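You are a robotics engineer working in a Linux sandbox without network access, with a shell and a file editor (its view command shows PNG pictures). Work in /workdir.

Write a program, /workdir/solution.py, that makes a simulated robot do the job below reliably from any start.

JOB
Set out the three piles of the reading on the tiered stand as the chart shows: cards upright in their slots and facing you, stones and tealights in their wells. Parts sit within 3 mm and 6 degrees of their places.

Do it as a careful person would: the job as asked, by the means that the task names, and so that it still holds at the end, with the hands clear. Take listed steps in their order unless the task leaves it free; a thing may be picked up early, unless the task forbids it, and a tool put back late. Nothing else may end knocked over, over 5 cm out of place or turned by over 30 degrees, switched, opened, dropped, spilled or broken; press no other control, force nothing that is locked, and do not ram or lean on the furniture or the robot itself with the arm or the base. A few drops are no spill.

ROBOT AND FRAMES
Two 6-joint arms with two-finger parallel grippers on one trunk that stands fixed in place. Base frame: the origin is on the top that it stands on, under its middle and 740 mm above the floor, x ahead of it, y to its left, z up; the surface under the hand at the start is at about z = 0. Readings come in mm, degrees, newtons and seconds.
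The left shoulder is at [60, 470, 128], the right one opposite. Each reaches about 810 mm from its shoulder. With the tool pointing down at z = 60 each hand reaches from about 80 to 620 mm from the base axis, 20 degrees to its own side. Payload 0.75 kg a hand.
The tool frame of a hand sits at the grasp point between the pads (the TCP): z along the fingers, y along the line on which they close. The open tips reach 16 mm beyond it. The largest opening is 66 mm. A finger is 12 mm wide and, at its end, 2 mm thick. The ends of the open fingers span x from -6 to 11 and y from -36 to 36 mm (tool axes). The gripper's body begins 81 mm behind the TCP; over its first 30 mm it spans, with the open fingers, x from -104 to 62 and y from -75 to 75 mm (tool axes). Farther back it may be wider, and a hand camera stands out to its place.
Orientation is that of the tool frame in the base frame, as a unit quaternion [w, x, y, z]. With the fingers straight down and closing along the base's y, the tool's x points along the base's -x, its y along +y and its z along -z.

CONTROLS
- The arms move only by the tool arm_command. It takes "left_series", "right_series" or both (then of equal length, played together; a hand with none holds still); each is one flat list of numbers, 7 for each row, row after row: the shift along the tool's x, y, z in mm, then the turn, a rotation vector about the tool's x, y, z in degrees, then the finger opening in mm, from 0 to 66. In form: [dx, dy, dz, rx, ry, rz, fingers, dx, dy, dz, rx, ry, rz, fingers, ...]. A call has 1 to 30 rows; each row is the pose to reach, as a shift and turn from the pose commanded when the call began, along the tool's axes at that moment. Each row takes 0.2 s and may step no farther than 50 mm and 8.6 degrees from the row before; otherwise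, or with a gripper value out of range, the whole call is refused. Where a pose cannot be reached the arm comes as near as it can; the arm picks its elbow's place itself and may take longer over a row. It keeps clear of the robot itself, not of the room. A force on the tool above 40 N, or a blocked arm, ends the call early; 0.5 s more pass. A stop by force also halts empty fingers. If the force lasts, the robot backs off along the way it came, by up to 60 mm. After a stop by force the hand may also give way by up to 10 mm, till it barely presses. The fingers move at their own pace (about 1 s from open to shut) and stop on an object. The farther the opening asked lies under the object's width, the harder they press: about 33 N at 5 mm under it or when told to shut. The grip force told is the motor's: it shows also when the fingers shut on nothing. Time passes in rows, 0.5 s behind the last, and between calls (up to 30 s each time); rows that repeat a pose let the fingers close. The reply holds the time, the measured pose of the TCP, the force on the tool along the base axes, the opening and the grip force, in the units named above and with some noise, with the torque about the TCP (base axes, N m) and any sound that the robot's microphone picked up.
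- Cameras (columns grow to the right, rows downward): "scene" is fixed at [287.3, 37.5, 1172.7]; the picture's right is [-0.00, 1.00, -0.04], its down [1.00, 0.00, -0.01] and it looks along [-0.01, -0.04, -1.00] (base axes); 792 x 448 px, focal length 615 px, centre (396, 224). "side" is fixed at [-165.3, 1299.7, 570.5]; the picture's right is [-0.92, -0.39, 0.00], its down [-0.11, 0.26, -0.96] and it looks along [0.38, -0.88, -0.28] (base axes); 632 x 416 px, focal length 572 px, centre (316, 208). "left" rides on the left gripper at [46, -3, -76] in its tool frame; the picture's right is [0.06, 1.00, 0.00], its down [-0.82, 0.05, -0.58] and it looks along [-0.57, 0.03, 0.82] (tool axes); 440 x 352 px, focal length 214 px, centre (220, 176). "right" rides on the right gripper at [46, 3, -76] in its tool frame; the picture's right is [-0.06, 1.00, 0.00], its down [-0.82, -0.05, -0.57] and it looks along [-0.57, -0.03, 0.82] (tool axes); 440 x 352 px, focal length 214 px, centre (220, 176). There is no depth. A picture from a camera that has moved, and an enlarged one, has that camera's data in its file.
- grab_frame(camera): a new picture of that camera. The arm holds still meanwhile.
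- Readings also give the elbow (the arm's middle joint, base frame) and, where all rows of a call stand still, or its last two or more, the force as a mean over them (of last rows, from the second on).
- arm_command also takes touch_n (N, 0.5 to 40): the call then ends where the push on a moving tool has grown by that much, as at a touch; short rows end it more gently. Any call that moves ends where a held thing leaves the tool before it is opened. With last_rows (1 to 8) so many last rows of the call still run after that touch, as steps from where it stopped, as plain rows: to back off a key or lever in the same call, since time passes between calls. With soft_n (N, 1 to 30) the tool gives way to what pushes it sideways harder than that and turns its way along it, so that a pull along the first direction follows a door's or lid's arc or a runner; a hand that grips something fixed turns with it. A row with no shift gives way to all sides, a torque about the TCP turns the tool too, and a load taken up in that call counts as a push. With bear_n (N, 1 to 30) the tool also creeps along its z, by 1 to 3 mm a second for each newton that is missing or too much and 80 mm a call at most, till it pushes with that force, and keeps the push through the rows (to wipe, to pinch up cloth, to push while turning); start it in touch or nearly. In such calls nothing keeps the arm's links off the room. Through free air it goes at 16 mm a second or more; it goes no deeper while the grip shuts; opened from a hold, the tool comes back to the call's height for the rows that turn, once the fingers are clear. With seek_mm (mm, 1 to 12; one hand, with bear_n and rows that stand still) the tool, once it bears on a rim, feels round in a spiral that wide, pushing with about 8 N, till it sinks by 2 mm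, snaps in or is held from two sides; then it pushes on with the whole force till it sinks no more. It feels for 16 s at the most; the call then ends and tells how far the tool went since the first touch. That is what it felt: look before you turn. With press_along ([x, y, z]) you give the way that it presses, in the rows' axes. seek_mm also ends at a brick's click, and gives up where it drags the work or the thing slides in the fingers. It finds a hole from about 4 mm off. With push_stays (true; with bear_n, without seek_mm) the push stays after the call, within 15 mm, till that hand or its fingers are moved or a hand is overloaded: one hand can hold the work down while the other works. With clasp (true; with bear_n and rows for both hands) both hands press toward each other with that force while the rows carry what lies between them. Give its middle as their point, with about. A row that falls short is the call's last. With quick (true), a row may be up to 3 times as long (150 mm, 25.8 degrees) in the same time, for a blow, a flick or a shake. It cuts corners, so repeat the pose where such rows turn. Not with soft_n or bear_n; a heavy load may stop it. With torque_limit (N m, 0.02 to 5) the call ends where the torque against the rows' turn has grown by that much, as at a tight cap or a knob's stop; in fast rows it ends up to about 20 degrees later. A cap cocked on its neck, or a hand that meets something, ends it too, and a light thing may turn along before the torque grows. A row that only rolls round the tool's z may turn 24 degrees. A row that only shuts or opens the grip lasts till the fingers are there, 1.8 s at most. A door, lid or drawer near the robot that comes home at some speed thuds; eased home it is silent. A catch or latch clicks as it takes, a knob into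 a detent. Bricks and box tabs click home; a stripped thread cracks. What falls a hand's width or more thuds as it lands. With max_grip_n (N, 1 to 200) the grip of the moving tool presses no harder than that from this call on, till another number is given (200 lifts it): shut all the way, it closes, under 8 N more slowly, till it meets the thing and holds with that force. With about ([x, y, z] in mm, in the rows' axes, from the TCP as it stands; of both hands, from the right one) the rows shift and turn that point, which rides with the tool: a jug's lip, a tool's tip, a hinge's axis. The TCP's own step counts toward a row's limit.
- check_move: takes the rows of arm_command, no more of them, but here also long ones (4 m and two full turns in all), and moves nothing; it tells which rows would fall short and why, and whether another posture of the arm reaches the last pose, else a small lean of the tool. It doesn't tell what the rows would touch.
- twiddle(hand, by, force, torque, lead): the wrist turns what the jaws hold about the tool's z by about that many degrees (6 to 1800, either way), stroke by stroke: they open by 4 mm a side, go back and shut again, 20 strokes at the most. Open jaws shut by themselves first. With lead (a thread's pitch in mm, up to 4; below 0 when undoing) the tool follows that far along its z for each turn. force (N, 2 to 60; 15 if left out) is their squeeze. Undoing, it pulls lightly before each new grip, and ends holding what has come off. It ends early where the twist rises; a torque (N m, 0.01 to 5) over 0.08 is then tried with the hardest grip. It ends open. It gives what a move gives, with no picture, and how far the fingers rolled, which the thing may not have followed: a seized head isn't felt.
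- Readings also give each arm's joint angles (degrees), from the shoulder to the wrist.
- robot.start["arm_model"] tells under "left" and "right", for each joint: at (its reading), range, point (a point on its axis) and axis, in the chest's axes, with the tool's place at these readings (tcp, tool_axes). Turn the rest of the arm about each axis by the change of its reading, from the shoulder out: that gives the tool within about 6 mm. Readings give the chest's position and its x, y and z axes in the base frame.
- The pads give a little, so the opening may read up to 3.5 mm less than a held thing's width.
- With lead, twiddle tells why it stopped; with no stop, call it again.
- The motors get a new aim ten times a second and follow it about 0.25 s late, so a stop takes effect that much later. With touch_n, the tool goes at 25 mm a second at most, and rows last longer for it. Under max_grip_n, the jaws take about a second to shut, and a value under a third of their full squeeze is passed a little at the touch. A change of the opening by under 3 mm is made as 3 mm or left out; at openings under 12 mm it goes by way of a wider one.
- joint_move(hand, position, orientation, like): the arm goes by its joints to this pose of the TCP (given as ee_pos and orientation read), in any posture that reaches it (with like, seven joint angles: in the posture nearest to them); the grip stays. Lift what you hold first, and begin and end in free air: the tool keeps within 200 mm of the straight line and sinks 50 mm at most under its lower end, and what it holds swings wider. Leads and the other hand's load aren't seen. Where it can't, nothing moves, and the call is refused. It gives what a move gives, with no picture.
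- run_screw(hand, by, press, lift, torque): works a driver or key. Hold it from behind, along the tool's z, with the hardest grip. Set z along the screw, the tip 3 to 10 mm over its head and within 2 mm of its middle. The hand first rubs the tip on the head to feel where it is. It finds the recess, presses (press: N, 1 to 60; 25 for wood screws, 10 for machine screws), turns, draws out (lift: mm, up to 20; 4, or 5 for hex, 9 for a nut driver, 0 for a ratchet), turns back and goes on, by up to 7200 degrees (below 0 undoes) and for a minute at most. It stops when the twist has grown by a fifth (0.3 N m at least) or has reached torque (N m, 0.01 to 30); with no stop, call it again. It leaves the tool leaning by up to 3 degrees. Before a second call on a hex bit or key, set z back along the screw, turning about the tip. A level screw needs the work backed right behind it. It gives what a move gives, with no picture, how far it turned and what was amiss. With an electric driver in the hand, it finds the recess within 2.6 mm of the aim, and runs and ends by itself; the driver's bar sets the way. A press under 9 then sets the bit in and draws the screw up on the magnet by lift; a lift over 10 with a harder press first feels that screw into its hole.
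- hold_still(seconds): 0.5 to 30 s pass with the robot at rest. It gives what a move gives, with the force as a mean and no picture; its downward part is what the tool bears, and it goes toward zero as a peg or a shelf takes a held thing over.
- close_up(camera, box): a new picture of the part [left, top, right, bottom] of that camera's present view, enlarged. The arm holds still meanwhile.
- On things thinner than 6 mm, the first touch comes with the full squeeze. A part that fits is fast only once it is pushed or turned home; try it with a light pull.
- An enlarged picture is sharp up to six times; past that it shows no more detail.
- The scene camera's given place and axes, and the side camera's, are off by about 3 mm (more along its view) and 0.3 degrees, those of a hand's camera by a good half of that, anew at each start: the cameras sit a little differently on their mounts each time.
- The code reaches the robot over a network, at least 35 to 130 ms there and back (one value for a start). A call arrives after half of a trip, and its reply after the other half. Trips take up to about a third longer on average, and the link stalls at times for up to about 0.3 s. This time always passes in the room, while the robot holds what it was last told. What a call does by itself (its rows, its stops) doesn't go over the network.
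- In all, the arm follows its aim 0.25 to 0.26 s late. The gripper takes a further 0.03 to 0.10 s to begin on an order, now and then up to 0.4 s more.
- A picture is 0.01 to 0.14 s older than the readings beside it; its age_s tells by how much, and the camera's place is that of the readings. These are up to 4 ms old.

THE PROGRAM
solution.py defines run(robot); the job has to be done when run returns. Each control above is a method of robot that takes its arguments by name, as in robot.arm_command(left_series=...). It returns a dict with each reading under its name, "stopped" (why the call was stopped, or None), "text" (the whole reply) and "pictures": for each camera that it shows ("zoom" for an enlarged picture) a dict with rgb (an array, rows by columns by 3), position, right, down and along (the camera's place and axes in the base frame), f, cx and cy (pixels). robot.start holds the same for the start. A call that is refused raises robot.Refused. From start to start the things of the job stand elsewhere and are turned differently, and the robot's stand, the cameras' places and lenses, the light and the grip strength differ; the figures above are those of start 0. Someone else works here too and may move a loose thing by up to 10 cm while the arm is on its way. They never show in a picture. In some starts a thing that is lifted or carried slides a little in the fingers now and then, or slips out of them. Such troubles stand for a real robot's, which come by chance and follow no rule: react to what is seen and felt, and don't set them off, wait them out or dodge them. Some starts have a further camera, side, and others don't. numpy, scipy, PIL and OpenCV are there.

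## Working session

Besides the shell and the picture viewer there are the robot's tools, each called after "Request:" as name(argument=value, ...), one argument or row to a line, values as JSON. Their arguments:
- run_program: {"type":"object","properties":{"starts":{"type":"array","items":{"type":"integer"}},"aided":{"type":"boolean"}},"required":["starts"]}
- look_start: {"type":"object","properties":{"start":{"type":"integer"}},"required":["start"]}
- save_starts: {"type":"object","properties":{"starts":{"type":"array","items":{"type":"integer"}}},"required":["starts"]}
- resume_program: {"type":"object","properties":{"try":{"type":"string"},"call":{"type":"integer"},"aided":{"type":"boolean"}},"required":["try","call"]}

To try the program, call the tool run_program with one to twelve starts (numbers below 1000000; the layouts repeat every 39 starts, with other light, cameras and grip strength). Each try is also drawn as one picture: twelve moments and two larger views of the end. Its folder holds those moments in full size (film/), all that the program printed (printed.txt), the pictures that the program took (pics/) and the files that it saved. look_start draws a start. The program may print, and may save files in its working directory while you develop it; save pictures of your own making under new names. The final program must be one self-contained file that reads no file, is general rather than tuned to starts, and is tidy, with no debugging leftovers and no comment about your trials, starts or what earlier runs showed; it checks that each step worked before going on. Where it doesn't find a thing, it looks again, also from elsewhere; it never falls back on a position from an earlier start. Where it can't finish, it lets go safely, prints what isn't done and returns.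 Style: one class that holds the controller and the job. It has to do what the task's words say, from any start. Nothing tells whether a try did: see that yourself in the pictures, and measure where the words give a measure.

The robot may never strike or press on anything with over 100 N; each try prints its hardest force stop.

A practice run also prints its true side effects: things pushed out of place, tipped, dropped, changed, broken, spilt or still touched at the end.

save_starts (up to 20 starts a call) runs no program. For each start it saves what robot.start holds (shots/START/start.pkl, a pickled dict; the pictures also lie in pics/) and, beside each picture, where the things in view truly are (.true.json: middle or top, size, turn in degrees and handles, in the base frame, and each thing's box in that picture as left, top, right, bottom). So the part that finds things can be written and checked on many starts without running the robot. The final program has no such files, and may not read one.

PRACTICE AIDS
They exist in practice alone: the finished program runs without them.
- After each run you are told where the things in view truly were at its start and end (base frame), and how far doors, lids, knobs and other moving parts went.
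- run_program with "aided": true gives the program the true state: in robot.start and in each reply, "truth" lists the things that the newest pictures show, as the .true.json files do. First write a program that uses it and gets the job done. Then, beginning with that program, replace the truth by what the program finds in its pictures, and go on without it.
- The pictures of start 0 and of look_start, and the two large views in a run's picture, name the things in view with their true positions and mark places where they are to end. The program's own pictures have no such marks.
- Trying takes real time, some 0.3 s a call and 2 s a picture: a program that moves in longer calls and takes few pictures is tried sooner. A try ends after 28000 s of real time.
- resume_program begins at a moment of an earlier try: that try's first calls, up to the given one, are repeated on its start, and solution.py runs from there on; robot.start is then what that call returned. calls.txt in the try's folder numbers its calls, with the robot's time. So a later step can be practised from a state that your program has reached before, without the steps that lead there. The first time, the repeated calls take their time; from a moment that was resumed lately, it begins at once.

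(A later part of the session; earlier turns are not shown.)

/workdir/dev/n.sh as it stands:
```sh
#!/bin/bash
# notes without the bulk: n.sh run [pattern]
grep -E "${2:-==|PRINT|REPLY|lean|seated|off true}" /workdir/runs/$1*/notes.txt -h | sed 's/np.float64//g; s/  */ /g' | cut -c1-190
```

Request:
run_program(
  starts=[11,17,25,23,24,28,29,32,35,36,37,38],
  aided=true,
)

```text
start 11: the program ran to its end; ended at 1751 s after 920 calls; force stops 0; side effects: none; picture: runs/024_start11/film.png
truly, at the start (base frame, mm): moon card middle [312.0, -345.0, 82.0], turned -90.0 degrees; flame card middle [282.0, 345.0, 82.0], turned -90.0 degrees; leaf card middle [382.0, 345.0, 82.0], turned -90.0 degrees; heart card middle [432.0, -345.0, 82.0], turned -90.0 degrees; sun card middle [252.0, -345.0, 82.0], turned -90.0 degrees; star card middle [432.0, 345.0, 82.0], turned -90.0 degrees; river card middle [332.0, 345.0, 82.0], turned -90.0 degrees; key card middle [372.0, -345.0, 82.0], turned -90.0 degrees; feather card middle [232.0, 345.0, 82.0], turned -90.0 degrees; jade marker middle [438.0, -79.0, 30.0], turned -27.0 degrees; yellow tealight middle [270.0, 235.0, 17.0], turned -35.0 degrees; rose quartz marker middle [197.0, 252.0, 30.0], turned -147.0 degrees; teal tealight middle [338.0, -233.0, 17.0], turned 50.0 degrees; lapis marker middle [408.0, 218.0, 30.0], turned -92.0 degrees; pink tealight middle [448.0, -257.0, 17.0], turned -18.0 degrees; tiered stand middle [291.0, 0.0, 46.0], turned -90.0 degrees
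truly, at the end (base frame, mm): moon card middle [370.0, 119.0, 138.0], turned -90.0 degrees; flame card middle [371.0, 1.0, 138.0], turned -90.0 degrees; leaf card middle [371.0, -118.0, 138.0], turned -90.0 degrees; heart card middle [328.0, 120.0, 113.0], turned -90.0 degrees; sun card middle [329.0, -1.0, 113.0], turned -90.0 degrees; star card middle [329.0, -118.0, 113.0], turned -90.0 degrees; river card middle [287.0, 117.0, 88.0], turned -90.0 degrees; key card middle [286.0, 1.0, 88.0], turned -90.0 degrees; feather card middle [287.0, -116.0, 88.0], turned -90.0 degrees; jade marker middle [226.0, 149.0, 40.0], turned -72.0 degrees; yellow tealight middle [226.0, 91.0, 30.0], turned -34.0 degrees; rose quartz marker middle [226.0, 31.0, 40.0], turned -134.0 degrees; teal tealight middle [226.0, -26.0, 30.0], turned 61.0 degrees; lapis marker middle [225.0, -86.0, 40.0], turned 75.0 degrees; pink tealight middle [226.0, -144.0, 30.0], turned 53.0 degrees; sun cloth middle [439.0, 564.0, 25.0], its own corners [[325.0, 579.0, 54.0], [368.0, 530.0, 1.0], [598.0, 545.0, 15.0], [463.0, 706.0, 12.0]], 31% lying open
The reading is set out.
calls 920 pics 219 t 1751 real 2450 cpu 76

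start 17: the program ran to its end; ended at 1564 s after 915 calls; force stops 0; side effects: none; picture: runs/024_start17/film.png
truly, at the start (base frame, mm): moon card middle [312.0, -345.0, 82.0], turned -90.0 degrees; flame card middle [282.0, 345.0, 82.0], turned -90.0 degrees; leaf card middle [382.0, 345.0, 82.0], turned -90.0 degrees; heart card middle [432.0, -345.0, 82.0], turned -90.0 degrees; sun card middle [252.0, -345.0, 82.0], turned -90.0 degrees; star card middle [432.0, 345.0, 82.0], turned -90.0 degrees; river card middle [332.0, 345.0, 82.0], turned -90.0 degrees; key card middle [372.0, -345.0, 82.0], turned -90.0 degrees; feather card middle [232.0, 345.0, 82.0], turned -90.0 degrees; jade marker middle [229.0, -228.0, 30.0], turned -161.0 degrees; yellow tealight middle [359.0, 241.0, 17.0], turned 150.0 degrees; rose quartz marker middle [266.0, 248.0, 30.0], turned 61.0 degrees; teal tealight middle [430.0, -174.0, 17.0], turned -102.0 degrees; lapis marker middle [438.0, -11.0, 30.0], turned -110.0 degrees; pink tealight middle [462.0, -253.0, 15.0], turned 68.0 degrees; sun cloth middle [439.0, 564.0, 25.0], its own corners [[325.0, 579.0, 54.0], [368.0, 530.0, 1.0], [599.0, 545.0, 15.0], [464.0, 706.0, 12.0]], 31% lying open
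truly, at the end (base frame, mm): moon card middle [371.0, 117.0, 138.0], turned -90.0 degrees; flame card middle [324.0, 347.0, 78.0], turned -90.0 degrees; leaf card middle [371.0, -119.0, 138.0], turned -90.0 degrees; heart card middle [329.0, 120.0, 113.0], turned -90.0 degrees; sun card middle [329.0, 2.0, 113.0], turned -90.0 degrees; star card middle [329.0, -118.0, 113.0], turned -90.0 degrees; river card middle [339.0, 345.0, 82.0], turned -90.0 degrees; key card middle [288.0, 2.0, 88.0], turned -90.0 degrees; feather card middle [288.0, -119.0, 88.0], turned -90.0 degrees; jade marker middle [227.0, 150.0, 40.0], turned -92.0 degrees; yellow tealight middle [226.0, 90.0, 30.0], turned 161.0 degrees; rose quartz marker middle [227.0, 30.0, 40.0], turned 51.0 degrees; teal tealight middle [226.0, -26.0, 30.0], turned -166.0 degrees; lapis marker middle [473.0, -33.0, 15.0], turned -10.0 degrees; pink tealight middle [226.0, -144.0, 30.0], turned 128.0 degrees; sun cloth middle [439.0, 564.0, 25.0], its own corners [[325.0, 579.0, 54.0], [368.0, 530.0, 1.0], [599.0, 545.0, 15.0], [464.0, 706.0, 12.0]], 31% lying open
the right arm was stopped in row 7 (right hand): the held thing left the tool; the commanded pose is now the measured one
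the left arm was stopped in row 5 (left hand): the held thing left the tool; the commanded pose is now the measured one
the top card of pile 2 is not where it was
the top card of pile 2 is not where it was
the top card of pile 2 is not where it was
the top card of pile 2 is not where it was
the top card of pile 2 is not where it was
the low card of pile 1 is not where it was
the low card of pile 1 is not where it was
the low card of pile 1 is not where it was
the low card of pile 1 is not where it was
the low card of pile 1 is not where it was
the low card of pile 1 is not where it was
the top card of pile 2 is not where it was
the top card of pile 2 is not where it was
the top card of pile 2 is not where it was
the top card of pile 2 is not where it was
the top card of pile 2 is not where it was
the top card of pile 2 is not where it was
the low card of pile 1 is not where it was
the low card of pile 1 is not where it was
the low card of pile 1 is not where it was
the low card of pile 1 is not where it was
the low card of pile 1 is not where it was
the low card of pile 1 is not where it was
the top card of pile 2 is not where it was
the top card of pile 2 is not where it was
the top card of pile 2 is not where it was
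the top card of pile 2 is not where it was
the top card of pile 2 is not where it was
the top card of pile 2 is not where it was
the low card of pile 1 is not where it was
the low card of pile 1 is not where it was
the low card of pile 1 is not where it was
the low card of pile 1 is not where it was
the low card of pile 1 is not where it was
the low card of pile 1 is not where it was
the top card of pile 2 is not where it was
the top card of pile 2 is not where it was
the top card of pile 2 is not where it was
the top card of pile 2 is not where it was
the top card of pile 2 is not where it was
the top card of pile 2 is not where it was
the low card of pile 1 is not where it was
the low card of pile 1 is not where it was
the low card of pile 1 is not where it was
the low card of pile 1 is not where it was
the low card of pile 1 is not where it was
the low card of pile 1 is not where it was
Not done: the blue stone of pile 3, the top card of pile 2, the low card of pile 1
calls 915 pics 285 t 1564 real 2168 cpu 108

start 25: the program ran to its end; ended at 1862 s after 1046 calls; force stops 0; side effects: none; picture: runs/024_start25/film.png
truly, at the start (base frame, mm): moon card middle [312.0, -395.0, 82.0], turned -90.0 degrees; flame card middle [282.0, 295.0, 82.0], turned -90.0 degrees; leaf card middle [382.0, 295.0, 82.0], turned -90.0 degrees; heart card middle [432.0, -395.0, 82.0], turned -90.0 degrees; sun card middle [252.0, -395.0, 82.0], turned -90.0 degrees; star card middle [432.0, 295.0, 82.0], turned -90.0 degrees; river card middle [332.0, 295.0, 82.0], turned -90.0 degrees; key card middle [372.0, -395.0, 82.0], turned -90.0 degrees; feather card middle [232.0, 295.0, 82.0], turned -90.0 degrees; jade marker middle [347.0, -268.0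, 30.0], turned -55.0 degrees; yellow tealight middle [376.0, 186.0, 17.0], turned 54.0 degrees; rose quartz marker middle [199.0, 192.0, 30.0], turned 49.0 degrees; teal tealight middle [444.0, -211.0, 17.0], turned -64.0 degrees; lapis marker middle [526.0, 287.0, 21.0], turned -58.0 degrees; pink tealight middle [467.0, -287.0, 14.0], turned 134.0 degrees; sun cloth middle [439.0, 514.0, 25.0], its own corners [[325.0, 529.0, 54.0], [368.0, 480.0, 1.0], [598.0, 495.0, 15.0], [463.0, 656.0, 12.0]], 31% lying open
truly, at the end (base frame, mm): moon card middle [371.0, 68.0, 138.0], turned -90.0 degrees; flame card middle [371.0, -50.0, 138.0], turned -90.0 degrees; leaf card middle [371.0, -167.0, 138.0], turned -90.0 degrees; heart card middle [329.0, 68.0, 113.0], turned -90.0 degrees; sun card middle [329.0, -48.0, 113.0], turned -90.0 degrees; star card middle [330.0, -168.0, 113.0], turned -90.0 degrees; river card middle [287.0, 67.0, 88.0], turned -90.0 degrees; key card middle [287.0, -50.0, 88.0], turned -90.0 degrees; feather card middle [287.0, -169.0, 88.0], turned -90.0 degrees; jade marker middle [225.0, 100.0, 40.0], turned -67.0 degrees; yellow tealight middle [226.0, 41.0, 30.0], turned 42.0 degrees; rose quartz marker middle [226.0, -20.0, 40.0], turned 19.0 degrees; teal tealight middle [225.0, -76.0, 30.0], turned -34.0 degrees; lapis marker middle [226.0, -138.0, 40.0], turned -43.0 degrees; pink tealight middle [226.0, -194.0, 30.0], turned -161.0 degrees; sun cloth middle [439.0, 514.0, 25.0], its own corners [[325.0, 529.0, 54.0], [368.0, 480.0, 1.0], [598.0, 495.0, 15.0], [463.0, 656.0, 12.0]], 31% lying open
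The reading is set out.
calls 1046 pics 226 t 1862 real 2624 cpu 75

start 23: the program ran to its end; ended at 1801 s after 1129 calls; force stops 0; side effects: none; picture: runs/024_start23/film.png
truly, at the start (base frame, mm): moon card middle [312.0, -345.0, 82.0], turned -90.0 degrees; flame card middle [282.0, 345.0, 82.0], turned -90.0 degrees; leaf card middle [382.0, 345.0, 82.0], turned -90.0 degrees; heart card middle [432.0, -345.0, 82.0], turned -90.0 degrees; sun card middle [252.0, -345.0, 82.0], turned -90.0 degrees; star card middle [432.0, 345.0, 82.0], turned -90.0 degrees; river card middle [332.0, 345.0, 82.0], turned -90.0 degrees; key card middle [372.0, -345.0, 82.0], turned -90.0 degrees; feather card middle [232.0, 345.0, 82.0], turned -90.0 degrees; jade marker middle [391.0, -220.0, 30.0], turned -61.0 degrees; yellow tealight middle [330.0, 257.0, 17.0], turned -162.0 degrees; rose quartz marker middle [175.0, 229.0, 30.0], turned 40.0 degrees; teal tealight middle [432.0, -153.0, 17.0], turned -75.0 degrees; lapis marker middle [493.0, 214.0, 14.0], turned -89.0 degrees; pink tealight middle [466.0, -38.0, 14.0], turned -10.0 degrees; sun cloth middle [439.0, 564.0, 25.0], its own corners [[325.0, 579.0, 54.0], [368.0, 530.0, 1.0], [598.0, 545.0, 15.0], [463.0, 706.0, 12.0]], 31% lying open
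truly, at the end (base frame, mm): moon card middle [371.0, 118.0, 138.0], turned -90.0 degrees; flame card middle [371.0, 0.0, 138.0], turned -90.0 degrees; leaf card middle [371.0, -119.0, 138.0], turned -90.0 degrees; heart card middle [329.0, 118.0, 113.0], turned -90.0 degrees; sun card middle [329.0, 2.0, 113.0], turned -90.0 degrees; star card middle [329.0, -117.0, 113.0], turned -90.0 degrees; river card middle [287.0, 117.0, 88.0], turned -90.0 degrees; key card middle [287.0, -1.0, 88.0], turned -90.0 degrees; feather card middle [287.0, -118.0, 88.0], turned -90.0 degrees; jade marker middle [226.0, 149.0, 40.0], turned -138.0 degrees; yellow tealight middle [226.0, 92.0, 30.0], turned -121.0 degrees; rose quartz marker middle [227.0, 31.0, 40.0], turned 11.0 degrees; teal tealight middle [226.0, -27.0, 30.0], turned -22.0 degrees; lapis marker middle [226.0, -85.0, 40.0], turned 137.0 degrees; pink tealight middle [226.0, -144.0, 30.0], turned -136.0 degrees; sun cloth middle [439.0, 564.0, 25.0], its own corners [[325.0, 579.0, 54.0], [368.0, 530.0, 1.0], [598.0, 545.0, 15.0], [463.0, 706.0, 12.0]], 31% lying open
The reading is set out.
calls 1129 pics 236 t 1801 real 2630 cpu 79

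start 24: the program ran to its end; ended at 1668 s after 1001 calls; force stops 0; side effects: none; picture: runs/024_start24/film.png
truly, at the start (base frame, mm): moon card middle [312.0, -345.0, 82.0], turned -90.0 degrees; flame card middle [282.0, 345.0, 82.0], turned -90.0 degrees; leaf card middle [382.0, 345.0, 82.0], turned -90.0 degrees; heart card middle [432.0, -345.0, 82.0], turned -90.0 degrees; sun card middle [252.0, -345.0, 82.0], turned -90.0 degrees; star card middle [432.0, 345.0, 82.0], turned -90.0 degrees; river card middle [332.0, 345.0, 82.0], turned -90.0 degrees; key card middle [372.0, -345.0, 82.0], turned -90.0 degrees; feather card middle [232.0, 345.0, 82.0], turned -90.0 degrees; jade marker middle [346.0, -216.0, 30.0], turned 107.0 degrees; yellow tealight middle [204.0, 226.0, 17.0], turned -2.0 degrees; rose quartz marker middle [380.0, 463.0, 14.0], turned 165.0 degrees; teal tealight middle [243.0, -237.0, 17.0], turned 90.0 degrees; lapis marker middle [486.0, 138.0, 14.0], turned 86.0 degrees; pink tealight middle [455.0, -41.0, 17.0], turned -4.0 degrees; sun cloth middle [439.0, 564.0, 25.0], its own corners [[325.0, 579.0, 54.0], [360.0, 534.0, 1.0], [598.0, 546.0, 16.0], [463.0, 706.0, 12.0]], 30% lying open
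truly, at the end (base frame, mm): moon card middle [371.0, 118.0, 138.0], turned -90.0 degrees; flame card middle [371.0, 1.0, 138.0], turned -90.0 degrees; leaf card middle [371.0, -118.0, 138.0], turned -90.0 degrees; heart card middle [329.0, 120.0, 113.0], turned -90.0 degrees; sun card middle [329.0, -1.0, 113.0], turned -90.0 degrees; star card middle [329.0, -117.0, 113.0], turned -90.0 degrees; river card middle [288.0, 118.0, 88.0], turned -90.0 degrees; key card middle [287.0, 2.0, 88.0], turned -90.0 degrees; feather card middle [288.0, -118.0, 88.0], turned -90.0 degrees; jade marker middle [226.0, 148.0, 40.0], turned 30.0 degrees; yellow tealight middle [226.0, 90.0, 30.0], turned -28.0 degrees; rose quartz marker middle [226.0, 30.0, 40.0], turned 45.0 degrees; teal tealight middle [226.0, -27.0, 30.0], turned 135.0 degrees; lapis marker middle [227.0, -86.0, 40.0], turned -15.0 degrees; pink tealight middle [227.0, -144.0, 30.0], turned 6.0 degrees; sun cloth middle [439.0, 565.0, 25.0], its own corners [[324.0, 579.0, 53.0], [360.0, 535.0, 0.0], [599.0, 546.0, 16.0], [463.0, 706.0, 12.0]], 30% lying open
The reading is set out.
calls 1001 pics 220 t 1668 real 2453 cpu 83

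start 28: the program ran to its end; ended at 1304 s after 755 calls; force stops 0; side effects: none; picture: runs/024_start28/film.png
truly, at the start (base frame, mm): moon card middle [312.0, -345.0, 82.0], turned -90.0 degrees; flame card middle [282.0, 345.0, 82.0], turned -90.0 degrees; leaf card middle [382.0, 345.0, 82.0], turned -90.0 degrees; heart card middle [432.0, -345.0, 82.0], turned -90.0 degrees; sun card middle [252.0, -345.0, 82.0], turned -90.0 degrees; star card middle [432.0, 345.0, 82.0], turned -90.0 degrees; river card middle [332.0, 345.0, 82.0], turned -90.0 degrees; key card middle [372.0, -345.0, 82.0], turned -90.0 degrees; feather card middle [232.0, 345.0, 82.0], turned -90.0 degrees; jade marker middle [327.0, -225.0, 30.0], turned -157.0 degrees; yellow tealight middle [325.0, 252.0, 17.0], turned -97.0 degrees; rose quartz marker middle [173.0, 236.0, 30.0], turned 107.0 degrees; teal tealight middle [243.0, -237.0, 17.0], turned 90.0 degrees; lapis marker middle [442.0, -26.0, 30.0], turned -24.0 degrees; pink tealight middle [452.0, -212.0, 17.0], turned 118.0 degrees; sun cloth middle [439.0, 564.0, 25.0], its own corners [[325.0, 579.0, 54.0], [368.0, 530.0, 1.0], [598.0, 545.0, 15.0], [463.0, 706.0, 12.0]], 31% lying open
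truly, at the end (base frame, mm): moon card middle [371.0, 120.0, 138.0], turned -90.0 degrees; flame card middle [371.0, 0.0, 138.0], turned -90.0 degrees; leaf card middle [371.0, -119.0, 138.0], turned -90.0 degrees; heart card middle [329.0, 119.0, 113.0], turned -90.0 degrees; sun card middle [330.0, -1.0, 113.0], turned -90.0 degrees; star card middle [329.0, -119.0, 113.0], turned -90.0 degrees; river card middle [288.0, 118.0, 88.0], turned -90.0 degrees; key card middle [287.0, 1.0, 88.0], turned -90.0 degrees; feather card middle [287.0, -116.0, 88.0], turned -90.0 degrees; jade marker middle [227.0, 148.0, 40.0], turned 83.0 degrees; yellow tealight middle [226.0, 91.0, 30.0], turned -69.0 degrees; rose quartz marker middle [226.0, 30.0, 40.0], turned 81.0 degrees; teal tealight middle [226.0, -26.0, 30.0], turned 31.0 degrees; lapis marker middle [226.0, -86.0, 40.0], turned -83.0 degrees; pink tealight middle [227.0, -144.0, 30.0], turned 165.0 degrees; sun cloth middle [439.0, 564.0, 25.0], its own corners [[325.0, 579.0, 54.0], [368.0, 530.0, 1.0], [598.0, 545.0, 15.0], [463.0, 706.0, 12.0]], 31% lying open
The reading is set out.
calls 755 pics 176 t 1304 real 1940 cpu 68

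start 29: the program ran to its end; ended at 1831 s after 1010 calls; force stops 0; side effects: none; picture: runs/024_start29/film.png
truly, at the start (base frame, mm): moon card middle [312.0, -345.0, 82.0], turned -90.0 degrees; flame card middle [282.0, 345.0, 82.0], turned -90.0 degrees; leaf card middle [382.0, 345.0, 82.0], turned -90.0 degrees; heart card middle [432.0, -345.0, 82.0], turned -90.0 degrees; sun card middle [252.0, -345.0, 82.0], turned -90.0 degrees; star card middle [432.0, 345.0, 82.0], turned -90.0 degrees; river card middle [332.0, 345.0, 82.0], turned -90.0 degrees; key card middle [372.0, -345.0, 82.0], turned -90.0 degrees; feather card middle [232.0, 345.0, 82.0], turned -90.0 degrees; jade marker middle [499.0, -234.0, 14.0], turned 73.0 degrees; yellow tealight middle [438.0, -60.0, 17.0], turned 115.0 degrees; rose quartz marker middle [382.0, 451.0, 15.0], turned -179.0 degrees; teal tealight middle [437.0, -169.0, 17.0], turned 111.0 degrees; lapis marker middle [439.0, 153.0, 30.0], turned 123.0 degrees; pink tealight middle [325.0, -226.0, 17.0], turned -144.0 degrees; sun cloth middle [439.0, 564.0, 25.0], its own corners [[325.0, 579.0, 54.0], [365.0, 531.0, 1.0], [599.0, 545.0, 16.0], [464.0, 706.0, 12.0]], 31% lying open
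truly, at the end (base frame, mm): moon card middle [371.0, 117.0, 138.0], turned -90.0 degrees; flame card middle [371.0, 0.0, 138.0], turned -90.0 degrees; leaf card middle [371.0, -118.0, 138.0], turned -90.0 degrees; heart card middle [329.0, 119.0, 113.0], turned -90.0 degrees; sun card middle [329.0, 1.0, 113.0], turned -90.0 degrees; star card middle [329.0, -117.0, 113.0], turned -90.0 degrees; river card middle [288.0, 119.0, 88.0], turned -90.0 degrees; key card middle [288.0, 0.0, 88.0], turned -90.0 degrees; feather card middle [287.0, -117.0, 88.0], turned -90.0 degrees; jade marker middle [227.0, 148.0, 40.0], turned -105.0 degrees; yellow tealight middle [227.0, 92.0, 30.0], turned 52.0 degrees; rose quartz marker middle [227.0, 30.0, 40.0], turned 116.0 degrees; teal tealight middle [226.0, -26.0, 30.0], turned 179.0 degrees; lapis marker middle [226.0, -88.0, 40.0], turned 180.0 degrees; pink tealight middle [226.0, -144.0, 30.0], turned -177.0 degrees; sun cloth middle [439.0, 564.0, 25.0], its own corners [[325.0, 579.0, 54.0], [365.0, 531.0, 1.0], [599.0, 545.0, 16.0], [464.0, 706.0, 12.0]], 31% lying open
Not done: the teal tealight of pile 2
calls 1010 pics 249 t 1831 real 2535 cpu 94

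start 32: the program ran to its end; ended at 1681 s after 894 calls; force stops 0; side effects: none; picture: runs/024_start32/film.png
truly, at the start (base frame, mm): moon card middle [312.0, -345.0, 82.0], turned -90.0 degrees; flame card middle [282.0, 345.0, 82.0], turned -90.0 degrees; leaf card middle [382.0, 345.0, 82.0], turned -90.0 degrees; heart card middle [432.0, -345.0, 82.0], turned -90.0 degrees; sun card middle [252.0, -345.0, 82.0], turned -90.0 degrees; star card middle [432.0, 345.0, 82.0], turned -90.0 degrees; river card middle [332.0, 345.0, 82.0], turned -90.0 degrees; key card middle [372.0, -345.0, 82.0], turned -90.0 degrees; feather card middle [232.0, 345.0, 82.0], turned -90.0 degrees; jade marker middle [398.0, -259.0, 30.0], turned -35.0 degrees; yellow tealight middle [160.0, 221.0, 14.0], turned -80.0 degrees; rose quartz marker middle [270.0, 231.0, 30.0], turned 67.0 degrees; teal tealight middle [276.0, -246.0, 17.0], turned 142.0 degrees; lapis marker middle [436.0, 252.0, 30.0], turned 15.0 degrees; pink tealight middle [462.0, -161.0, 15.0], turned 85.0 degrees; sun cloth middle [439.0, 564.0, 25.0], its own corners [[325.0, 579.0, 54.0], [368.0, 530.0, 1.0], [598.0, 545.0, 15.0], [463.0, 706.0, 12.0]], 31% lying open
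truly, at the end (base frame, mm): moon card middle [371.0, 118.0, 138.0], turned -90.0 degrees; flame card middle [372.0, 0.0, 138.0], turned -90.0 degrees; leaf card middle [371.0, -119.0, 138.0], turned -90.0 degrees; heart card middle [329.0, 118.0, 113.0], turned -90.0 degrees; sun card middle [329.0, 2.0, 113.0], turned -90.0 degrees; star card middle [329.0, -117.0, 113.0], turned -90.0 degrees; river card middle [287.0, 119.0, 88.0], turned -90.0 degrees; key card middle [287.0, 1.0, 88.0], turned -90.0 degrees; feather card middle [288.0, -116.0, 88.0], turned -90.0 degrees; jade marker middle [225.0, 150.0, 40.0], turned 177.0 degrees; yellow tealight middle [227.0, 90.0, 30.0], turned -135.0 degrees; rose quartz marker middle [226.0, 30.0, 40.0], turned 38.0 degrees; teal tealight middle [225.0, -27.0, 30.0], turned 109.0 degrees; lapis marker middle [225.0, -87.0, 40.0], turned 118.0 degrees; pink tealight middle [226.0, -144.0, 30.0], turned -38.0 degrees; sun cloth middle [439.0, 564.0, 25.0], its own corners [[325.0, 579.0, 54.0], [368.0, 530.0, 1.0], [598.0, 545.0, 15.0], [463.0, 706.0, 12.0]], 31% lying open
The reading is set out.
calls 894 pics 214 t 1681 real 2353 cpu 76

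start 35: the program ran to its end; ended at 2008 s after 1013 calls; force stops 0; side effects: none; picture: runs/024_start35/film.png
truly, at the start (base frame, mm): moon card middle [312.0, -345.0, 82.0], turned -90.0 degrees; flame card middle [282.0, 345.0, 82.0], turned -90.0 degrees; leaf card middle [382.0, 345.0, 82.0], turned -90.0 degrees; heart card middle [432.0, -345.0, 82.0], turned -90.0 degrees; sun card middle [252.0, -345.0, 82.0], turned -90.0 degrees; star card middle [432.0, 345.0, 82.0], turned -90.0 degrees; river card middle [332.0, 345.0, 82.0], turned -90.0 degrees; key card middle [372.0, -345.0, 82.0], turned -90.0 degrees; feather card middle [232.0, 345.0, 82.0], turned -90.0 degrees; jade marker middle [439.0, -129.0, 30.0], turned 64.0 degrees; yellow tealight middle [323.0, 237.0, 17.0], turned 90.0 degrees; rose quartz marker middle [217.0, 247.0, 30.0], turned 75.0 degrees; teal tealight middle [377.0, -252.0, 17.0], turned -150.0 degrees; lapis marker middle [496.0, 116.0, 14.0], turned 96.0 degrees; pink tealight middle [451.0, -192.0, 17.0], turned -171.0 degrees; sun cloth middle [439.0, 564.0, 25.0], its own corners [[325.0, 579.0, 54.0], [368.0, 530.0, 1.0], [599.0, 545.0, 15.0], [464.0, 706.0, 12.0]], 31% lying open
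truly, at the end (base frame, mm): moon card middle [371.0, 118.0, 138.0], turned -90.0 degrees; flame card middle [372.0, -1.0, 138.0], turned -90.0 degrees; leaf card middle [371.0, -118.0, 138.0], turned -90.0 degrees; heart card middle [329.0, 119.0, 113.0], turned -90.0 degrees; sun card middle [329.0, 0.0, 113.0], turned -90.0 degrees; star card middle [329.0, -117.0, 113.0], turned -90.0 degrees; river card middle [287.0, 119.0, 88.0], turned -90.0 degrees; key card middle [287.0, 0.0, 88.0], turned -90.0 degrees; feather card middle [287.0, -117.0, 88.0], turned -90.0 degrees; jade marker middle [225.0, 148.0, 40.0], turned 52.0 degrees; yellow tealight middle [226.0, 90.0, 30.0], turned 81.0 degrees; rose quartz marker middle [226.0, 32.0, 40.0], turned 109.0 degrees; teal tealight middle [226.0, -27.0, 30.0], turned 173.0 degrees; lapis marker middle [225.0, -87.0, 40.0], turned -76.0 degrees; pink tealight middle [226.0, -144.0, 30.0], turned -125.0 degrees; sun cloth middle [439.0, 564.0, 25.0], its own corners [[325.0, 579.0, 54.0], [368.0, 530.0, 1.0], [599.0, 545.0, 15.0], [464.0, 706.0, 12.0]], 31% lying open
the blue stone of pile 3 is not where it seemed to be
the blue stone of pile 3 is not to be seen
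The reading is set out.
calls 1013 pics 262 t 2008 real 2744 cpu 95

start 36: the program ran to its end; ended at 1752 s after 996 calls; force stops 0; side effects: none; picture: runs/024_start36/film.png
truly, at the start (base frame, mm): moon card middle [312.0, -395.0, 82.0], turned -90.0 degrees; flame card middle [282.0, 295.0, 82.0], turned -90.0 degrees; leaf card middle [382.0, 295.0, 82.0], turned -90.0 degrees; heart card middle [432.0, -395.0, 82.0], turned -90.0 degrees; sun card middle [252.0, -395.0, 82.0], turned -90.0 degrees; star card middle [432.0, 295.0, 82.0], turned -90.0 degrees; river card middle [332.0, 295.0, 82.0], turned -90.0 degrees; key card middle [372.0, -395.0, 82.0], turned -90.0 degrees; feather card middle [232.0, 295.0, 82.0], turned -90.0 degrees; jade marker middle [440.0, -91.0, 30.0], turned -96.0 degrees; yellow tealight middle [361.0, 181.0, 17.0], turned 144.0 degrees; rose quartz marker middle [243.0, 187.0, 30.0], turned 130.0 degrees; teal tealight middle [463.0, -265.0, 15.0], turned -78.0 degrees; lapis marker middle [537.0, 227.0, 21.0], turned 13.0 degrees; pink tealight middle [320.0, -313.0, 17.0], turned -83.0 degrees; sun cloth middle [439.0, 514.0, 25.0], its own corners [[325.0, 529.0, 54.0], [368.0, 480.0, 1.0], [599.0, 495.0, 15.0], [464.0, 656.0, 12.0]], 31% lying open
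truly, at the end (base frame, mm): moon card middle [372.0, 67.0, 138.0], turned -90.0 degrees; flame card middle [371.0, -51.0, 138.0], turned -90.0 degrees; leaf card middle [371.0, -167.0, 138.0], turned -90.0 degrees; heart card middle [329.0, 67.0, 113.0], turned -90.0 degrees; sun card middle [329.0, -50.0, 113.0], turned -90.0 degrees; star card middle [329.0, -169.0, 113.0], turned -90.0 degrees; river card middle [287.0, 69.0, 88.0], turned -90.0 degrees; key card middle [287.0, -50.0, 88.0], turned -90.0 degrees; feather card middle [287.0, -169.0, 88.0], turned -90.0 degrees; jade marker middle [226.0, 100.0, 40.0], turned -143.0 degrees; yellow tealight middle [226.0, 41.0, 30.0], turned 132.0 degrees; rose quartz marker middle [226.0, -20.0, 40.0], turned 162.0 degrees; teal tealight middle [225.0, -78.0, 30.0], turned 178.0 degrees; lapis marker middle [226.0, -138.0, 40.0], turned -32.0 degrees; pink tealight middle [227.0, -194.0, 30.0], turned -129.0 degrees; sun cloth middle [439.0, 514.0, 25.0], its own corners [[325.0, 529.0, 54.0], [368.0, 480.0, 1.0], [599.0, 495.0, 15.0], [464.0, 656.0, 12.0]], 31% lying open
The reading is set out.
calls 996 pics 214 t 1752 real 2502 cpu 75

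start 37: the program ran to its end; ended at 1235 s after 707 calls; force stops 0; side effects: none; picture: runs/024_start37/film.png
truly, at the start (base frame, mm): moon card middle [312.0, -345.0, 82.0], turned -90.0 degrees; flame card middle [282.0, 345.0, 82.0], turned -90.0 degrees; leaf card middle [382.0, 345.0, 82.0], turned -90.0 degrees; heart card middle [432.0, -345.0, 82.0], turned -90.0 degrees; sun card middle [252.0, -345.0, 82.0], turned -90.0 degrees; star card middle [432.0, 345.0, 82.0], turned -90.0 degrees; river card middle [332.0, 345.0, 82.0], turned -90.0 degrees; key card middle [372.0, -345.0, 82.0], turned -90.0 degrees; feather card middle [232.0, 345.0, 82.0], turned -90.0 degrees; jade marker middle [301.0, -241.0, 30.0], turned -170.0 degrees; yellow tealight middle [330.0, 256.0, 17.0], turned 20.0 degrees; rose quartz marker middle [243.0, 237.0, 30.0], turned 130.0 degrees; teal tealight middle [243.0, -237.0, 17.0], turned 90.0 degrees; lapis marker middle [531.0, 330.0, 21.0], turned 124.0 degrees; pink tealight middle [379.0, -234.0, 17.0], turned 118.0 degrees; sun cloth middle [439.0, 564.0, 25.0], its own corners [[325.0, 579.0, 54.0], [368.0, 530.0, 1.0], [599.0, 545.0, 15.0], [464.0, 706.0, 12.0]], 31% lying open
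truly, at the end (base frame, mm): moon card middle [371.0, 118.0, 138.0], turned -90.0 degrees; flame card middle [371.0, 0.0, 138.0], turned -90.0 degrees; leaf card middle [371.0, -118.0, 138.0], turned -90.0 degrees; heart card middle [329.0, 118.0, 113.0], turned -90.0 degrees; sun card middle [329.0, -1.0, 113.0], turned -90.0 degrees; star card middle [329.0, -117.0, 113.0], turned -90.0 degrees; river card middle [288.0, 117.0, 88.0], turned -90.0 degrees; key card middle [287.0, 0.0, 88.0], turned -90.0 degrees; feather card middle [287.0, -117.0, 88.0], turned -90.0 degrees; jade marker middle [226.0, 150.0, 40.0], turned -53.0 degrees; yellow tealight middle [226.0, 91.0, 30.0], turned 66.0 degrees; rose quartz marker middle [226.0, 30.0, 40.0], turned 163.0 degrees; teal tealight middle [225.0, -26.0, 30.0], turned 47.0 degrees; lapis marker middle [226.0, -88.0, 40.0], turned 77.0 degrees; pink tealight middle [226.0, -145.0, 30.0], turned 85.0 degrees; sun cloth middle [439.0, 564.0, 25.0], its own corners [[325.0, 579.0, 54.0], [368.0, 530.0, 1.0], [599.0, 545.0, 15.0], [464.0, 706.0, 12.0]], 31% lying open
The reading is set out.
calls 707 pics 165 t 1235 real 1842 cpu 61

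start 38: the program ran to its end; ended at 2101 s after 1263 calls; force stops 0; side effects: none; picture: runs/024_start38/film.png
truly, at the start (base frame, mm): moon card middle [312.0, -345.0, 82.0], turned -90.0 degrees; flame card middle [282.0, 345.0, 82.0], turned -90.0 degrees; leaf card middle [382.0, 345.0, 82.0], turned -90.0 degrees; heart card middle [432.0, -345.0, 82.0], turned -90.0 degrees; sun card middle [252.0, -345.0, 82.0], turned -90.0 degrees; star card middle [432.0, 345.0, 82.0], turned -90.0 degrees; river card middle [332.0, 345.0, 82.0], turned -90.0 degrees; key card middle [372.0, -345.0, 82.0], turned -90.0 degrees; feather card middle [232.0, 345.0, 82.0], turned -90.0 degrees; jade marker middle [450.0, -57.0, 30.0], turned 143.0 degrees; yellow tealight middle [323.0, 237.0, 17.0], turned 90.0 degrees; rose quartz marker middle [243.0, 237.0, 30.0], turned 130.0 degrees; teal tealight middle [312.0, -254.0, 17.0], turned -156.0 degrees; lapis marker middle [442.0, 261.0, 30.0], turned -122.0 degrees; pink tealight middle [378.0, -222.0, 17.0], turned -79.0 degrees; sun cloth middle [439.0, 564.0, 25.0], its own corners [[325.0, 579.0, 54.0], [368.0, 530.0, 1.0], [599.0, 545.0, 15.0], [464.0, 706.0, 12.0]], 31% lying open
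truly, at the end (base frame, mm): moon card middle [371.0, 118.0, 138.0], turned -90.0 degrees; flame card middle [371.0, -1.0, 138.0], turned -90.0 degrees; leaf card middle [371.0, -117.0, 138.0], turned -90.0 degrees; heart card middle [329.0, 118.0, 113.0], turned -90.0 degrees; sun card middle [329.0, 1.0, 113.0], turned -90.0 degrees; star card middle [329.0, -117.0, 113.0], turned -90.0 degrees; river card middle [287.0, 118.0, 88.0], turned -90.0 degrees; key card middle [287.0, 0.0, 88.0], turned -90.0 degrees; feather card middle [287.0, -118.0, 88.0], turned -90.0 degrees; jade marker middle [225.0, 149.0, 40.0], turned 128.0 degrees; yellow tealight middle [226.0, 90.0, 30.0], turned 87.0 degrees; rose quartz marker middle [226.0, 30.0, 40.0], turned 173.0 degrees; teal tealight middle [226.0, -27.0, 30.0], turned -167.0 degrees; lapis marker middle [226.0, -88.0, 40.0], turned 130.0 degrees; pink tealight middle [226.0, -144.0, 30.0], turned -167.0 degrees; sun cloth middle [439.0, 564.0, 25.0], its own corners [[325.0, 579.0, 54.0], [368.0, 530.0, 1.0], [599.0, 545.0, 15.0], [464.0, 706.0, 12.0]], 31% lying open
BUDGET
calls 1264 pics 261 t 2101 real 3014 cpu 79
```

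```bash
cd /workdir; dev/n.sh 024_start17 "==|REPLY|LOST|fit part.*lapis" | head -40 | cut -c1-170; echo; dev/n.sh 024_start29 "(==|PRINT|fit part).*teal"; echo; dev/n.sh 024_start35 "(==|PRINT|fit part).*(lapis|blue)"; echo;  dev/n.sh 024_start38 "==|PRINT" | cut -c1-110 | tail -62 | awk '{print}' | grep -v DONE
```

```text
[69 t=130 p32] == plan jade marker right 0.8 goal z [0.38, 0.04, -0.92] at [ 230.8 -227. 30. ] off [ 2.8 -377.5 -10. ]
[95 t=170 p38] == DONE jade marker [ 1.5 0.4 -0.3] 0.5 true ([0.7, -0.0, 0.0], 0)
[99 t=177 p40] == plan rose quartz marker left 0.2 goal z [-0.11, 0.23, -0.97] at [268.6 248.9 30. ] off [ 40.9 216.4 -10. ]
[127 t=213 p46] == DONE rose quartz marker [ 1. -1. 0.1] 0.6 true ([0.7, -1.0, 0.0], 0)
[131 t=219 p48] == plan yellow tealight left 0.2 goal z [-0.01, 0.13, -0.99] at [361.4 242.2 16.5] off [133.6 149.6 -13. ]
[159 t=256 p54] == DONE yellow tealight [-0.3 -1.2 2.3] 0.3 true ([-0.3, -1.1, 0.5], 0)
[164 t=269 p56] == plan teal tealight right 0.1 goal z [-0.0, 0.0, -1.0] at [ 432.1 -172.2 16.5] off [ 204.5 -146.8 -13. ]
[190 t=312 p62] == DONE teal tealight [0.4 0.9 1. ] 0.1 true ([-0.3, 1.0, 0.5], 0)
[194 t=323 p64] fit part lapis marker right 98 0.95 err [ 1.4 0.5 -1.2] tilt 1.4/0
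[194 t=323 p64] == plan lapis marker right 0.6 goal z [0.26, 0.01, -0.97] at [440.4 -9.6 30. ] off [213. 76. -10.]
[203 t=343 p66] REPLY stopped in row 7 (right hand): the held thing left the tool; the commanded pose is now the measured one [] [6.7, -28.2, 0.0, 104.8, 2.9, 98.8, 8.8] 
[204 t=344 p66] LOST lapis marker tool [384.3 10.5 239.6]
[210 t=352 p68] fit part lapis marker right 115 0.96 err [1.1 0.6 0.9] tilt 91.4/89
[210 t=352 p68] == NO PLAN lapis marker [248.3 54.2 -25.5] 90.0 true ([246.7, 54.1, -25.0], 89)
[214 t=362 p70] == plan pink tealight right 0.3 goal z [-0.32, -0.0, -0.95] at [ 464.2 -252.1 17.4] off [ 237. -108.6 -12.1]
[252 t=412 p77] == DONE pink tealight [-0.3 0.7 2.4] 0.4 true ([-0.3, 0.9, 0.5], 0)
[252 t=412 p77] == plan moon card right 3.2 goal z [0.0, 0.77, -0.64] at [ 313.6 -343.4 82.1] off [ -60. -462.5 -55.9]
[288 t=459 p83] == DONE moon card [-0.7 -0.3 -0.5] 0.5 true ([-0.0, -1.1, 0.0], 0)
[288 t=459 p83] == plan leaf card left 3.0 goal z [-0.0, -0.77, -0.64] at [383.9 345.2 81.9] off [ 10.9 462. -56.1]
[339 t=526 p90] == DONE leaf card [-0.1 -0.9 -0.4] 0.3 true ([-0.0, -1.2, -0.0], 0)
[339 t=526 p90] == plan heart card right 2.1 goal z [0.0, 0.64, -0.76] at [ 433.2 -343.7 82.1] off [ 101.7 -463.1 -30.9]
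[389 t=593 p97] == DONE heart card [-0.6 2.1 -1. ] 0.3 true ([0.1, 0.9, 0.0], 0)
[389 t=593 p97] == plan star card left 2.0 goal z [0.0, -0.64, -0.77] at [433.7 345.1 81.9] off [102.8 461.8 -31.1]
[421 t=647 p103] == DONE star card [ 0.1 -0.5 -0.5] 0.2 true ([-0.0, -0.2, -0.0], 0)
[421 t=647 p103] == plan feather card left 1.4 goal z [-0.0, -0.5, -0.87] at [234.8 345.8 81.8] off [-54.2 462.3 -6.3]
[458 t=698 p110] == DONE feather card [ 0.4 -1.4 -0.5] 0.4 true ([-0.1, -1.2, -0.0], 0)
[458 t=698 p110] == plan flame card left 1.0 goal z [-0.0, -0.5, -0.87] at [284.6 345.5 81.9] off [-88.7 344.2 -56.1]
[469 t=720 p112] REPLY stopped in row 5 (left hand): the held thing left the tool; the commanded pose is now the measured one [] [11.8, -21.9, 0.0, 105.9, 25.9, 87.6, -77
[470 t=721 p112] LOST flame card tool [309.1 334. 276.3]
[492 t=757 p122] == plan sun card right 0.5 goal z [0.01, 0.34, -0.94] at [ 253.8 -343.3 81.8] off [ -77.4 -344.7 -31.2]
[543 t=825 p129] == DONE sun card [-0.3 2.3 -0.7] 0.3 true ([0.1, 0.9, 0.0], 0)
[543 t=825 p129] == plan key card right 0.1 goal z [0.0, 0.17, -0.98] at [ 373.3 -343.4 81.8] off [ 84.1 -344.8 -6.2]
[590 t=887 p136] == DONE key card [ 0.7 2.8 -0.3] 0.0 true ([0.2, 1.8, 0.0], 0)
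[590 t=887 p136] == plan river card left 0.0 goal z [0.0, -0.0, -1.0] at [334.2 345.5 81.9] off [ 44.8 226. -6.1]
[621 t=929 p151] == DONE jade marker [ 1.6 0.4 -0.1] 0.4 true ([1.0, 0.8, 0.0], 0)
[625 t=939 p153] == DONE rose quartz marker [ 0.9 -1.4 0.2] 0.7 true ([1.0, -1.2, 0.0], 0)
[625 t=939 p153] == DONE yellow tealight [ 0.4 -0.7 3.1] 0.3 true ([-0.0, -1.3, 0.5], 0)
[630 t=954 p155] == DONE teal tealight [0.1 1. 0.8] 0.0 true ([0.0, 0.7, 0.5], 0)
[634 t=962 p157] == DONE pink tealight [0.2 1.2 3.2] 0.2 true ([0.0, 0.7, 0.5], 0)
[637 t=969 p158] == DONE moon card [ 0.1 -1.2 0.1] 0.3 true ([-0.7, -1.2, 0.0], 0)

[83 t=168 p37] fit part pink tealight right 120 1.0 err [ 2.8 -0.3 0.6] tilt 0.2/0
[83 t=168 p37] == plan pink tealight right 0.0 goal z [-0.0, 0.0, -1.0] at [ 324. -225. 16.5] off [101.5 -81.4 -13. ]
[108 t=204 p43] fit part pink tealight right 120 1.0 err [-0. -0.9 -0.2] tilt 0.4/0
[108 t=204 p43] == DONE pink tealight [-0.3 0.2 0.3] 0.4 true ([-0.2, 1.1, 0.5], 0)
[171 t=317 p59] fit part teal tealight right 120 1.0 err [ 3.5 1.5 -1.9] tilt 0.7/0
[171 t=317 p59] == plan teal tealight right 0.1 goal z [-0.0, -0.0, -1.0] at [ 436.4 -166.5 16.5] off [ 213.8 -141.1 -13. ]
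[195 t=354 p65] fit part teal tealight right 120 1.0 err [ 1.2 -0.7 -3.1] tilt 6.0/5
[195 t=354 p65] == NO PLAN teal tealight [ 0.9 0.1 -1.6] 6.0 true ([-0.3, 0.8, 1.5], 5)
[199 t=366 p67] fit part yellow tealight right 120 1.0 err [ 2.2 1. -1. ] tilt 0.7/0
[199 t=366 p67] == plan yellow tealight right 0.8 goal z [-0.1, 0.09, -0.99] at [436.7 -57.6 16.5] off [ 213.9 -150.1 -13. ]
[229 t=416 p73] fit part yellow tealight left 120 1.0 err [-0.2 0.1 0.9] tilt 0.1/0
[229 t=416 p73] == DONE yellow tealight [0.6 1. 1.4] 0.1 true ([0.8, 0.8, 0.5], 0)
[829 t=1312 p179] fit part pink tealight right 120 1.0 err [ 0.4 -0.2 0.4] tilt 0.5/0
[829 t=1312 p179] == DONE pink tealight [0.7 0.4 0.9] 0.5 true ([0.3, 0.6, 0.6], 0)
[834 t=1324 p181] fit part yellow tealight left 120 1.0 err [-0.3 -1. 1.3] tilt 0.8/0
[834 t=1324 p181] == DONE yellow tealight [ 0.9 -0.4 1.7] 0.8 true ([1.2, 0.6, 0.5], 0)
[874 t=1536 p194] == NO PLAN teal tealight [ 0.9 0.1 -1.6] 6.0 true ([0.2, 0.6, 0.5], 0)
[880 t=1548 p197] fit part pink tealight right 120 1.0 err [-0.1 -0.1 0.7] tilt 0.3/0
[880 t=1548 p197] == DONE pink tealight [0.3 0.6 1.3] 0.3 true ([0.3, 0.7, 0.6], 0)
[885 t=1560 p199] fit part yellow tealight left 120 1.0 err [-0.5 0.3 1.3] tilt 0.4/0
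[885 t=1560 p199] == DONE yellow tealight [0.6 1. 1.7] 0.4 true ([1.2, 0.7, 0.5], 0)
[919 t=1633 p212] == NO PLAN teal tealight [ 0.9 0.1 -1.6] 6.0 true ([0.2, 0.7, 0.5], 0)
[925 t=1646 p215] fit part pink tealight right 120 1.0 err [ 0.2 -0.1 0.5] tilt 0.3/0
[925 t=1646 p215] == DONE pink tealight [0.4 0.5 1.1] 0.3 true ([0.3, 0.7, 0.6], 0)
[930 t=1658 p217] fit part yellow tealight left 120 1.0 err [-0.3 0.2 1.5] tilt 1.0/0
[930 t=1658 p217] == DONE yellow tealight [0.9 0.9 2. ] 1.0 true ([1.2, 0.7, 0.5], 0)
[964 t=1730 p230] == NO PLAN teal tealight [ 0.9 0.1 -1.6] 6.0 true ([0.2, 0.7, 0.5], 0)
[970 t=1743 p233] fit part pink tealight right 120 1.0 err [ 0. -0.1 0.5] tilt 0.1/0
[970 t=1743 p233] == DONE pink tealight [0.3 0.6 1.1] 0.1 true ([0.3, 0.7, 0.6], 0)
[975 t=1756 p235] fit part yellow tealight left 106 1.0 err [ 0.1 -0.2 0.4] tilt 0.5/0
[975 t=1756 p235] == DONE yellow tealight [1.3 0.5 0.9] 0.5 true ([1.2, 0.7, 0.5], 0)
[1010 t=1831 p248] PRINT Not done: the teal tealight of pile 2

[224 t=399 p70] fit part lapis marker left 118 0.98 err [ 0.4 -0.7 -0. ] tilt 87.3/89
[224 t=399 p70] == plan lapis marker left 10.9 ('stop', array([156. , 130.5, 14.5]), array([-1., 0., 0.])) z [0.13, 0.02, -0.99] at [500.2 113.5 14.5] off [270.6 200.4 -25.5]
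[251 t=446 p76] fit part lapis marker left 116 0.97 err [ 1.9 0.9 -2. ] tilt 90.9/89
[251 t=446 p76] == plan lapis marker left 3.2 goal z [0.71, 0.01, -0.71] at [133.9 128.8 14.5] off [-95.7 216.2 -25.4]
[279 t=499 p82] fit part lapis marker right 98 0.99 err [0.8 1.2 0.5] tilt 0.1/0
[279 t=499 p82] == DONE lapis marker [-0.6 0.4 0.6] 0.1 true ([-1.4, -0.8, 0.1], 0)
[738 t=1200 p163] fit part lapis marker right 61 0.73 err [ 0.3 2.9 -2. ] tilt 36.0/0
[753 t=1243 p169] fit part lapis marker right 74 0.76 err [ 0.3 -0.9 0.5] tilt 8.5/0
[753 t=1243 p169] == DONE lapis marker [-0.7 -1.9 0.7] 8.5 true ([-1.0, -1.1, 0.1], 0)
[824 t=1461 p189] fit part lapis marker right 70 0.75 err [ 7.6 -4. -5.2] tilt 100.9/0
[838 t=1494 p195] fit part lapis marker right 53 0.44 err [ 2.5 -1.5 -9.5] tilt 67.2/0
[838 t=1494 p195] PRINT the blue stone of pile 3 is not where it seemed to be
[838 t=1494 p195] == NO PLAN lapis marker None None true ([-1.0, -1.0, 0.1], 0)
[915 t=1787 p221] PRINT the blue stone of pile 3 is not to be seen
[925 t=1810 p226] fit part lapis marker right 59 0.56 err [-3.7 5.2 -0.5] tilt 67.8/0
[963 t=1892 p241] fit part lapis marker right 98 0.99 err [-0.2 1.3 1.8] tilt 2.5/0
[963 t=1892 p241] == DONE lapis marker [-1.2 0.7 2. ] 2.5 true ([-1.0, -0.6, 0.1], 0)
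[974 t=1920 p246] fit part lapis marker right 60 1.0 err [0.2 0.6 0.2] tilt 0.9/0
[988 t=1953 p252] fit part lapis marker right 97 0.98 err [-0.1 0.6 1.7] tilt 2.4/0
[988 t=1953 p252] == DONE lapis marker [-1.1 0.3 1.8] 2.4 true ([-0.9, -0.4, 0.2], 0)

[130 t=244 p49] == plan yellow tealight left 0.2 goal z [-0.07, 0.11, -0.99] at [325.7 233.4 16.5] off [ 96.8 
[158 t=286 p55] == plan pink tealight right 0.0 goal z [-0.0, -0.0, -1.0] at [ 384.4 -225.5 16.5] off [154.1 -
[189 t=341 p63] == plan lapis marker left 1.0 goal z [-0.02, 0.5, -0.87] at [444. 258.7 30. ] off [214. 350. -
[222 t=404 p71] == plan jade marker right 0.8 goal z [-0.0, 0.38, -0.92] at [454.6 -60.1 30. ] off [ 225.9 -20
[251 t=452 p77] == plan leaf card left 3.3 goal z [-0.0, -0.77, -0.64] at [382.4 341.1 81.9] off [ 6.5 462.6 -
[282 t=500 p83] == plan moon card right 3.2 goal z [-0.0, 0.77, -0.64] at [ 318.1 -349.6 81.9] off [ -56.3 -46
[318 t=554 p89] == plan star card left 2.2 goal z [-0.0, -0.64, -0.77] at [432.1 341.3 82. ] off [ 98.2 462.3 
[353 t=610 p95] == plan heart card right 2.2 goal z [-0.0, 0.64, -0.76] at [ 437.1 -348.8 82. ] off [ 104.6 -4
[390 t=670 p101] == plan heart card left 0.2 goal z [0.02, 0.0, -1.0] at [329.7 116.7 111.9] off [-2.8 1.8 -1.
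[420 t=719 p107] == plan feather card left 1.6 goal z [0.0, -0.5, -0.87] at [233.6 340.6 81.8] off [-58.4 461.
[481 t=799 p115] == plan flame card left 1.0 goal z [0.0, -0.5, -0.87] at [283.4 340.7 81.9] off [-91.8 343.4 
[518 t=857 p121] == plan flame card left 1.0 goal z [0.02, -0.5, -0.87] at [373.7 -3.5 137.6] off [-1.6 -0.8 -
[557 t=918 p127] == plan flame card left 1.0 goal z [0.02, -0.5, -0.87] at [374.8 -2.8 137.8] off [-1.1 -0.8 -
[593 t=976 p133] == plan flame card right 1.0 goal z [0.01, 0.5, -0.87] at [374.1 -2.8 137.8] off [-1. -0.3 -0
[627 t=1029 p139] == plan sun card right 0.4 goal z [-0.0, 0.34, -0.94] at [ 258.3 -350. 81.9] off [ -75. -345
[662 t=1085 p145] == plan sun card left 0.8 goal z [0.06, -0.34, -0.94] at [329.3 -0.8 112.4] off [-4.5 2.1 -0
[701 t=1143 p153] == plan sun card right 0.6 goal z [0.02, 0.34, -0.94] at [332.6 -3.9 112.9] off [-1.2 -1. -0
[738 t=1200 p160] == plan sun card left 0.4 goal z [0.01, -0.34, -0.94] at [332.4 -3.2 112.5] off [-1.4 -0.3 -
[797 t=1275 p172] == plan sun card right 0.5 goal z [0.01, 0.34, -0.94] at [332.8 -3.3 112.5] off [-1. -0.4 -0
[834 t=1331 p179] == plan sun card left 0.5 goal z [0.02, -0.34, -0.94] at [332.1 -1.1 112.6] off [-1.7 1.8 -0
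[873 t=1388 p186] == plan key card right 0.2 goal z [0.0, 0.17, -0.98] at [ 377.9 -349.2 81.6] off [ 86.1 -345
[907 t=1443 p192] == plan river card left 0.0 goal z [-0.0, -0.0, -1.0] at [332.7 340.9 82. ] off [ 42. 226.4 
[973 t=1569 p210] == NO PLAN star card [ 4.8 0.5 -0.8] 4.9 true ([3.5, 1.0, -0.0], 5)
[979 t=1584 p212] == NO PLAN feather card [-6. -0.6 -0.8] 4.8 true ([-7.6, -0.1, 0.0], 5)
[981 t=1587 p213] == NO PLAN flame card [ 4.7 -0.5 -0.7] 4.5 true ([3.4, -0.0, -0.0], 5)
[990 t=1720 p215] == plan flame card right 1.1 goal z [-0.07, 0.5, -0.86] at [381.6 -4.5 137.3] off [ 4.7 -0.5
[1061 t=1809 p224] == plan flame card right 1.1 goal z [0.02, 0.5, -0.87] at [373.5 -3.3 137.4] off [-2.6 1.3 
[1142 t=1905 p235] == plan star card right 1.6 goal z [-0.09, -0.0, -1.0] at [ 339.1 -122. 112.2] off [ 4.8 0.
[1173 t=1949 p241] == plan feather card right 0.7 goal z [0.08, 0.0, -1.0] at [ 287.2 -123.1 87.2] off [-6. -0
```

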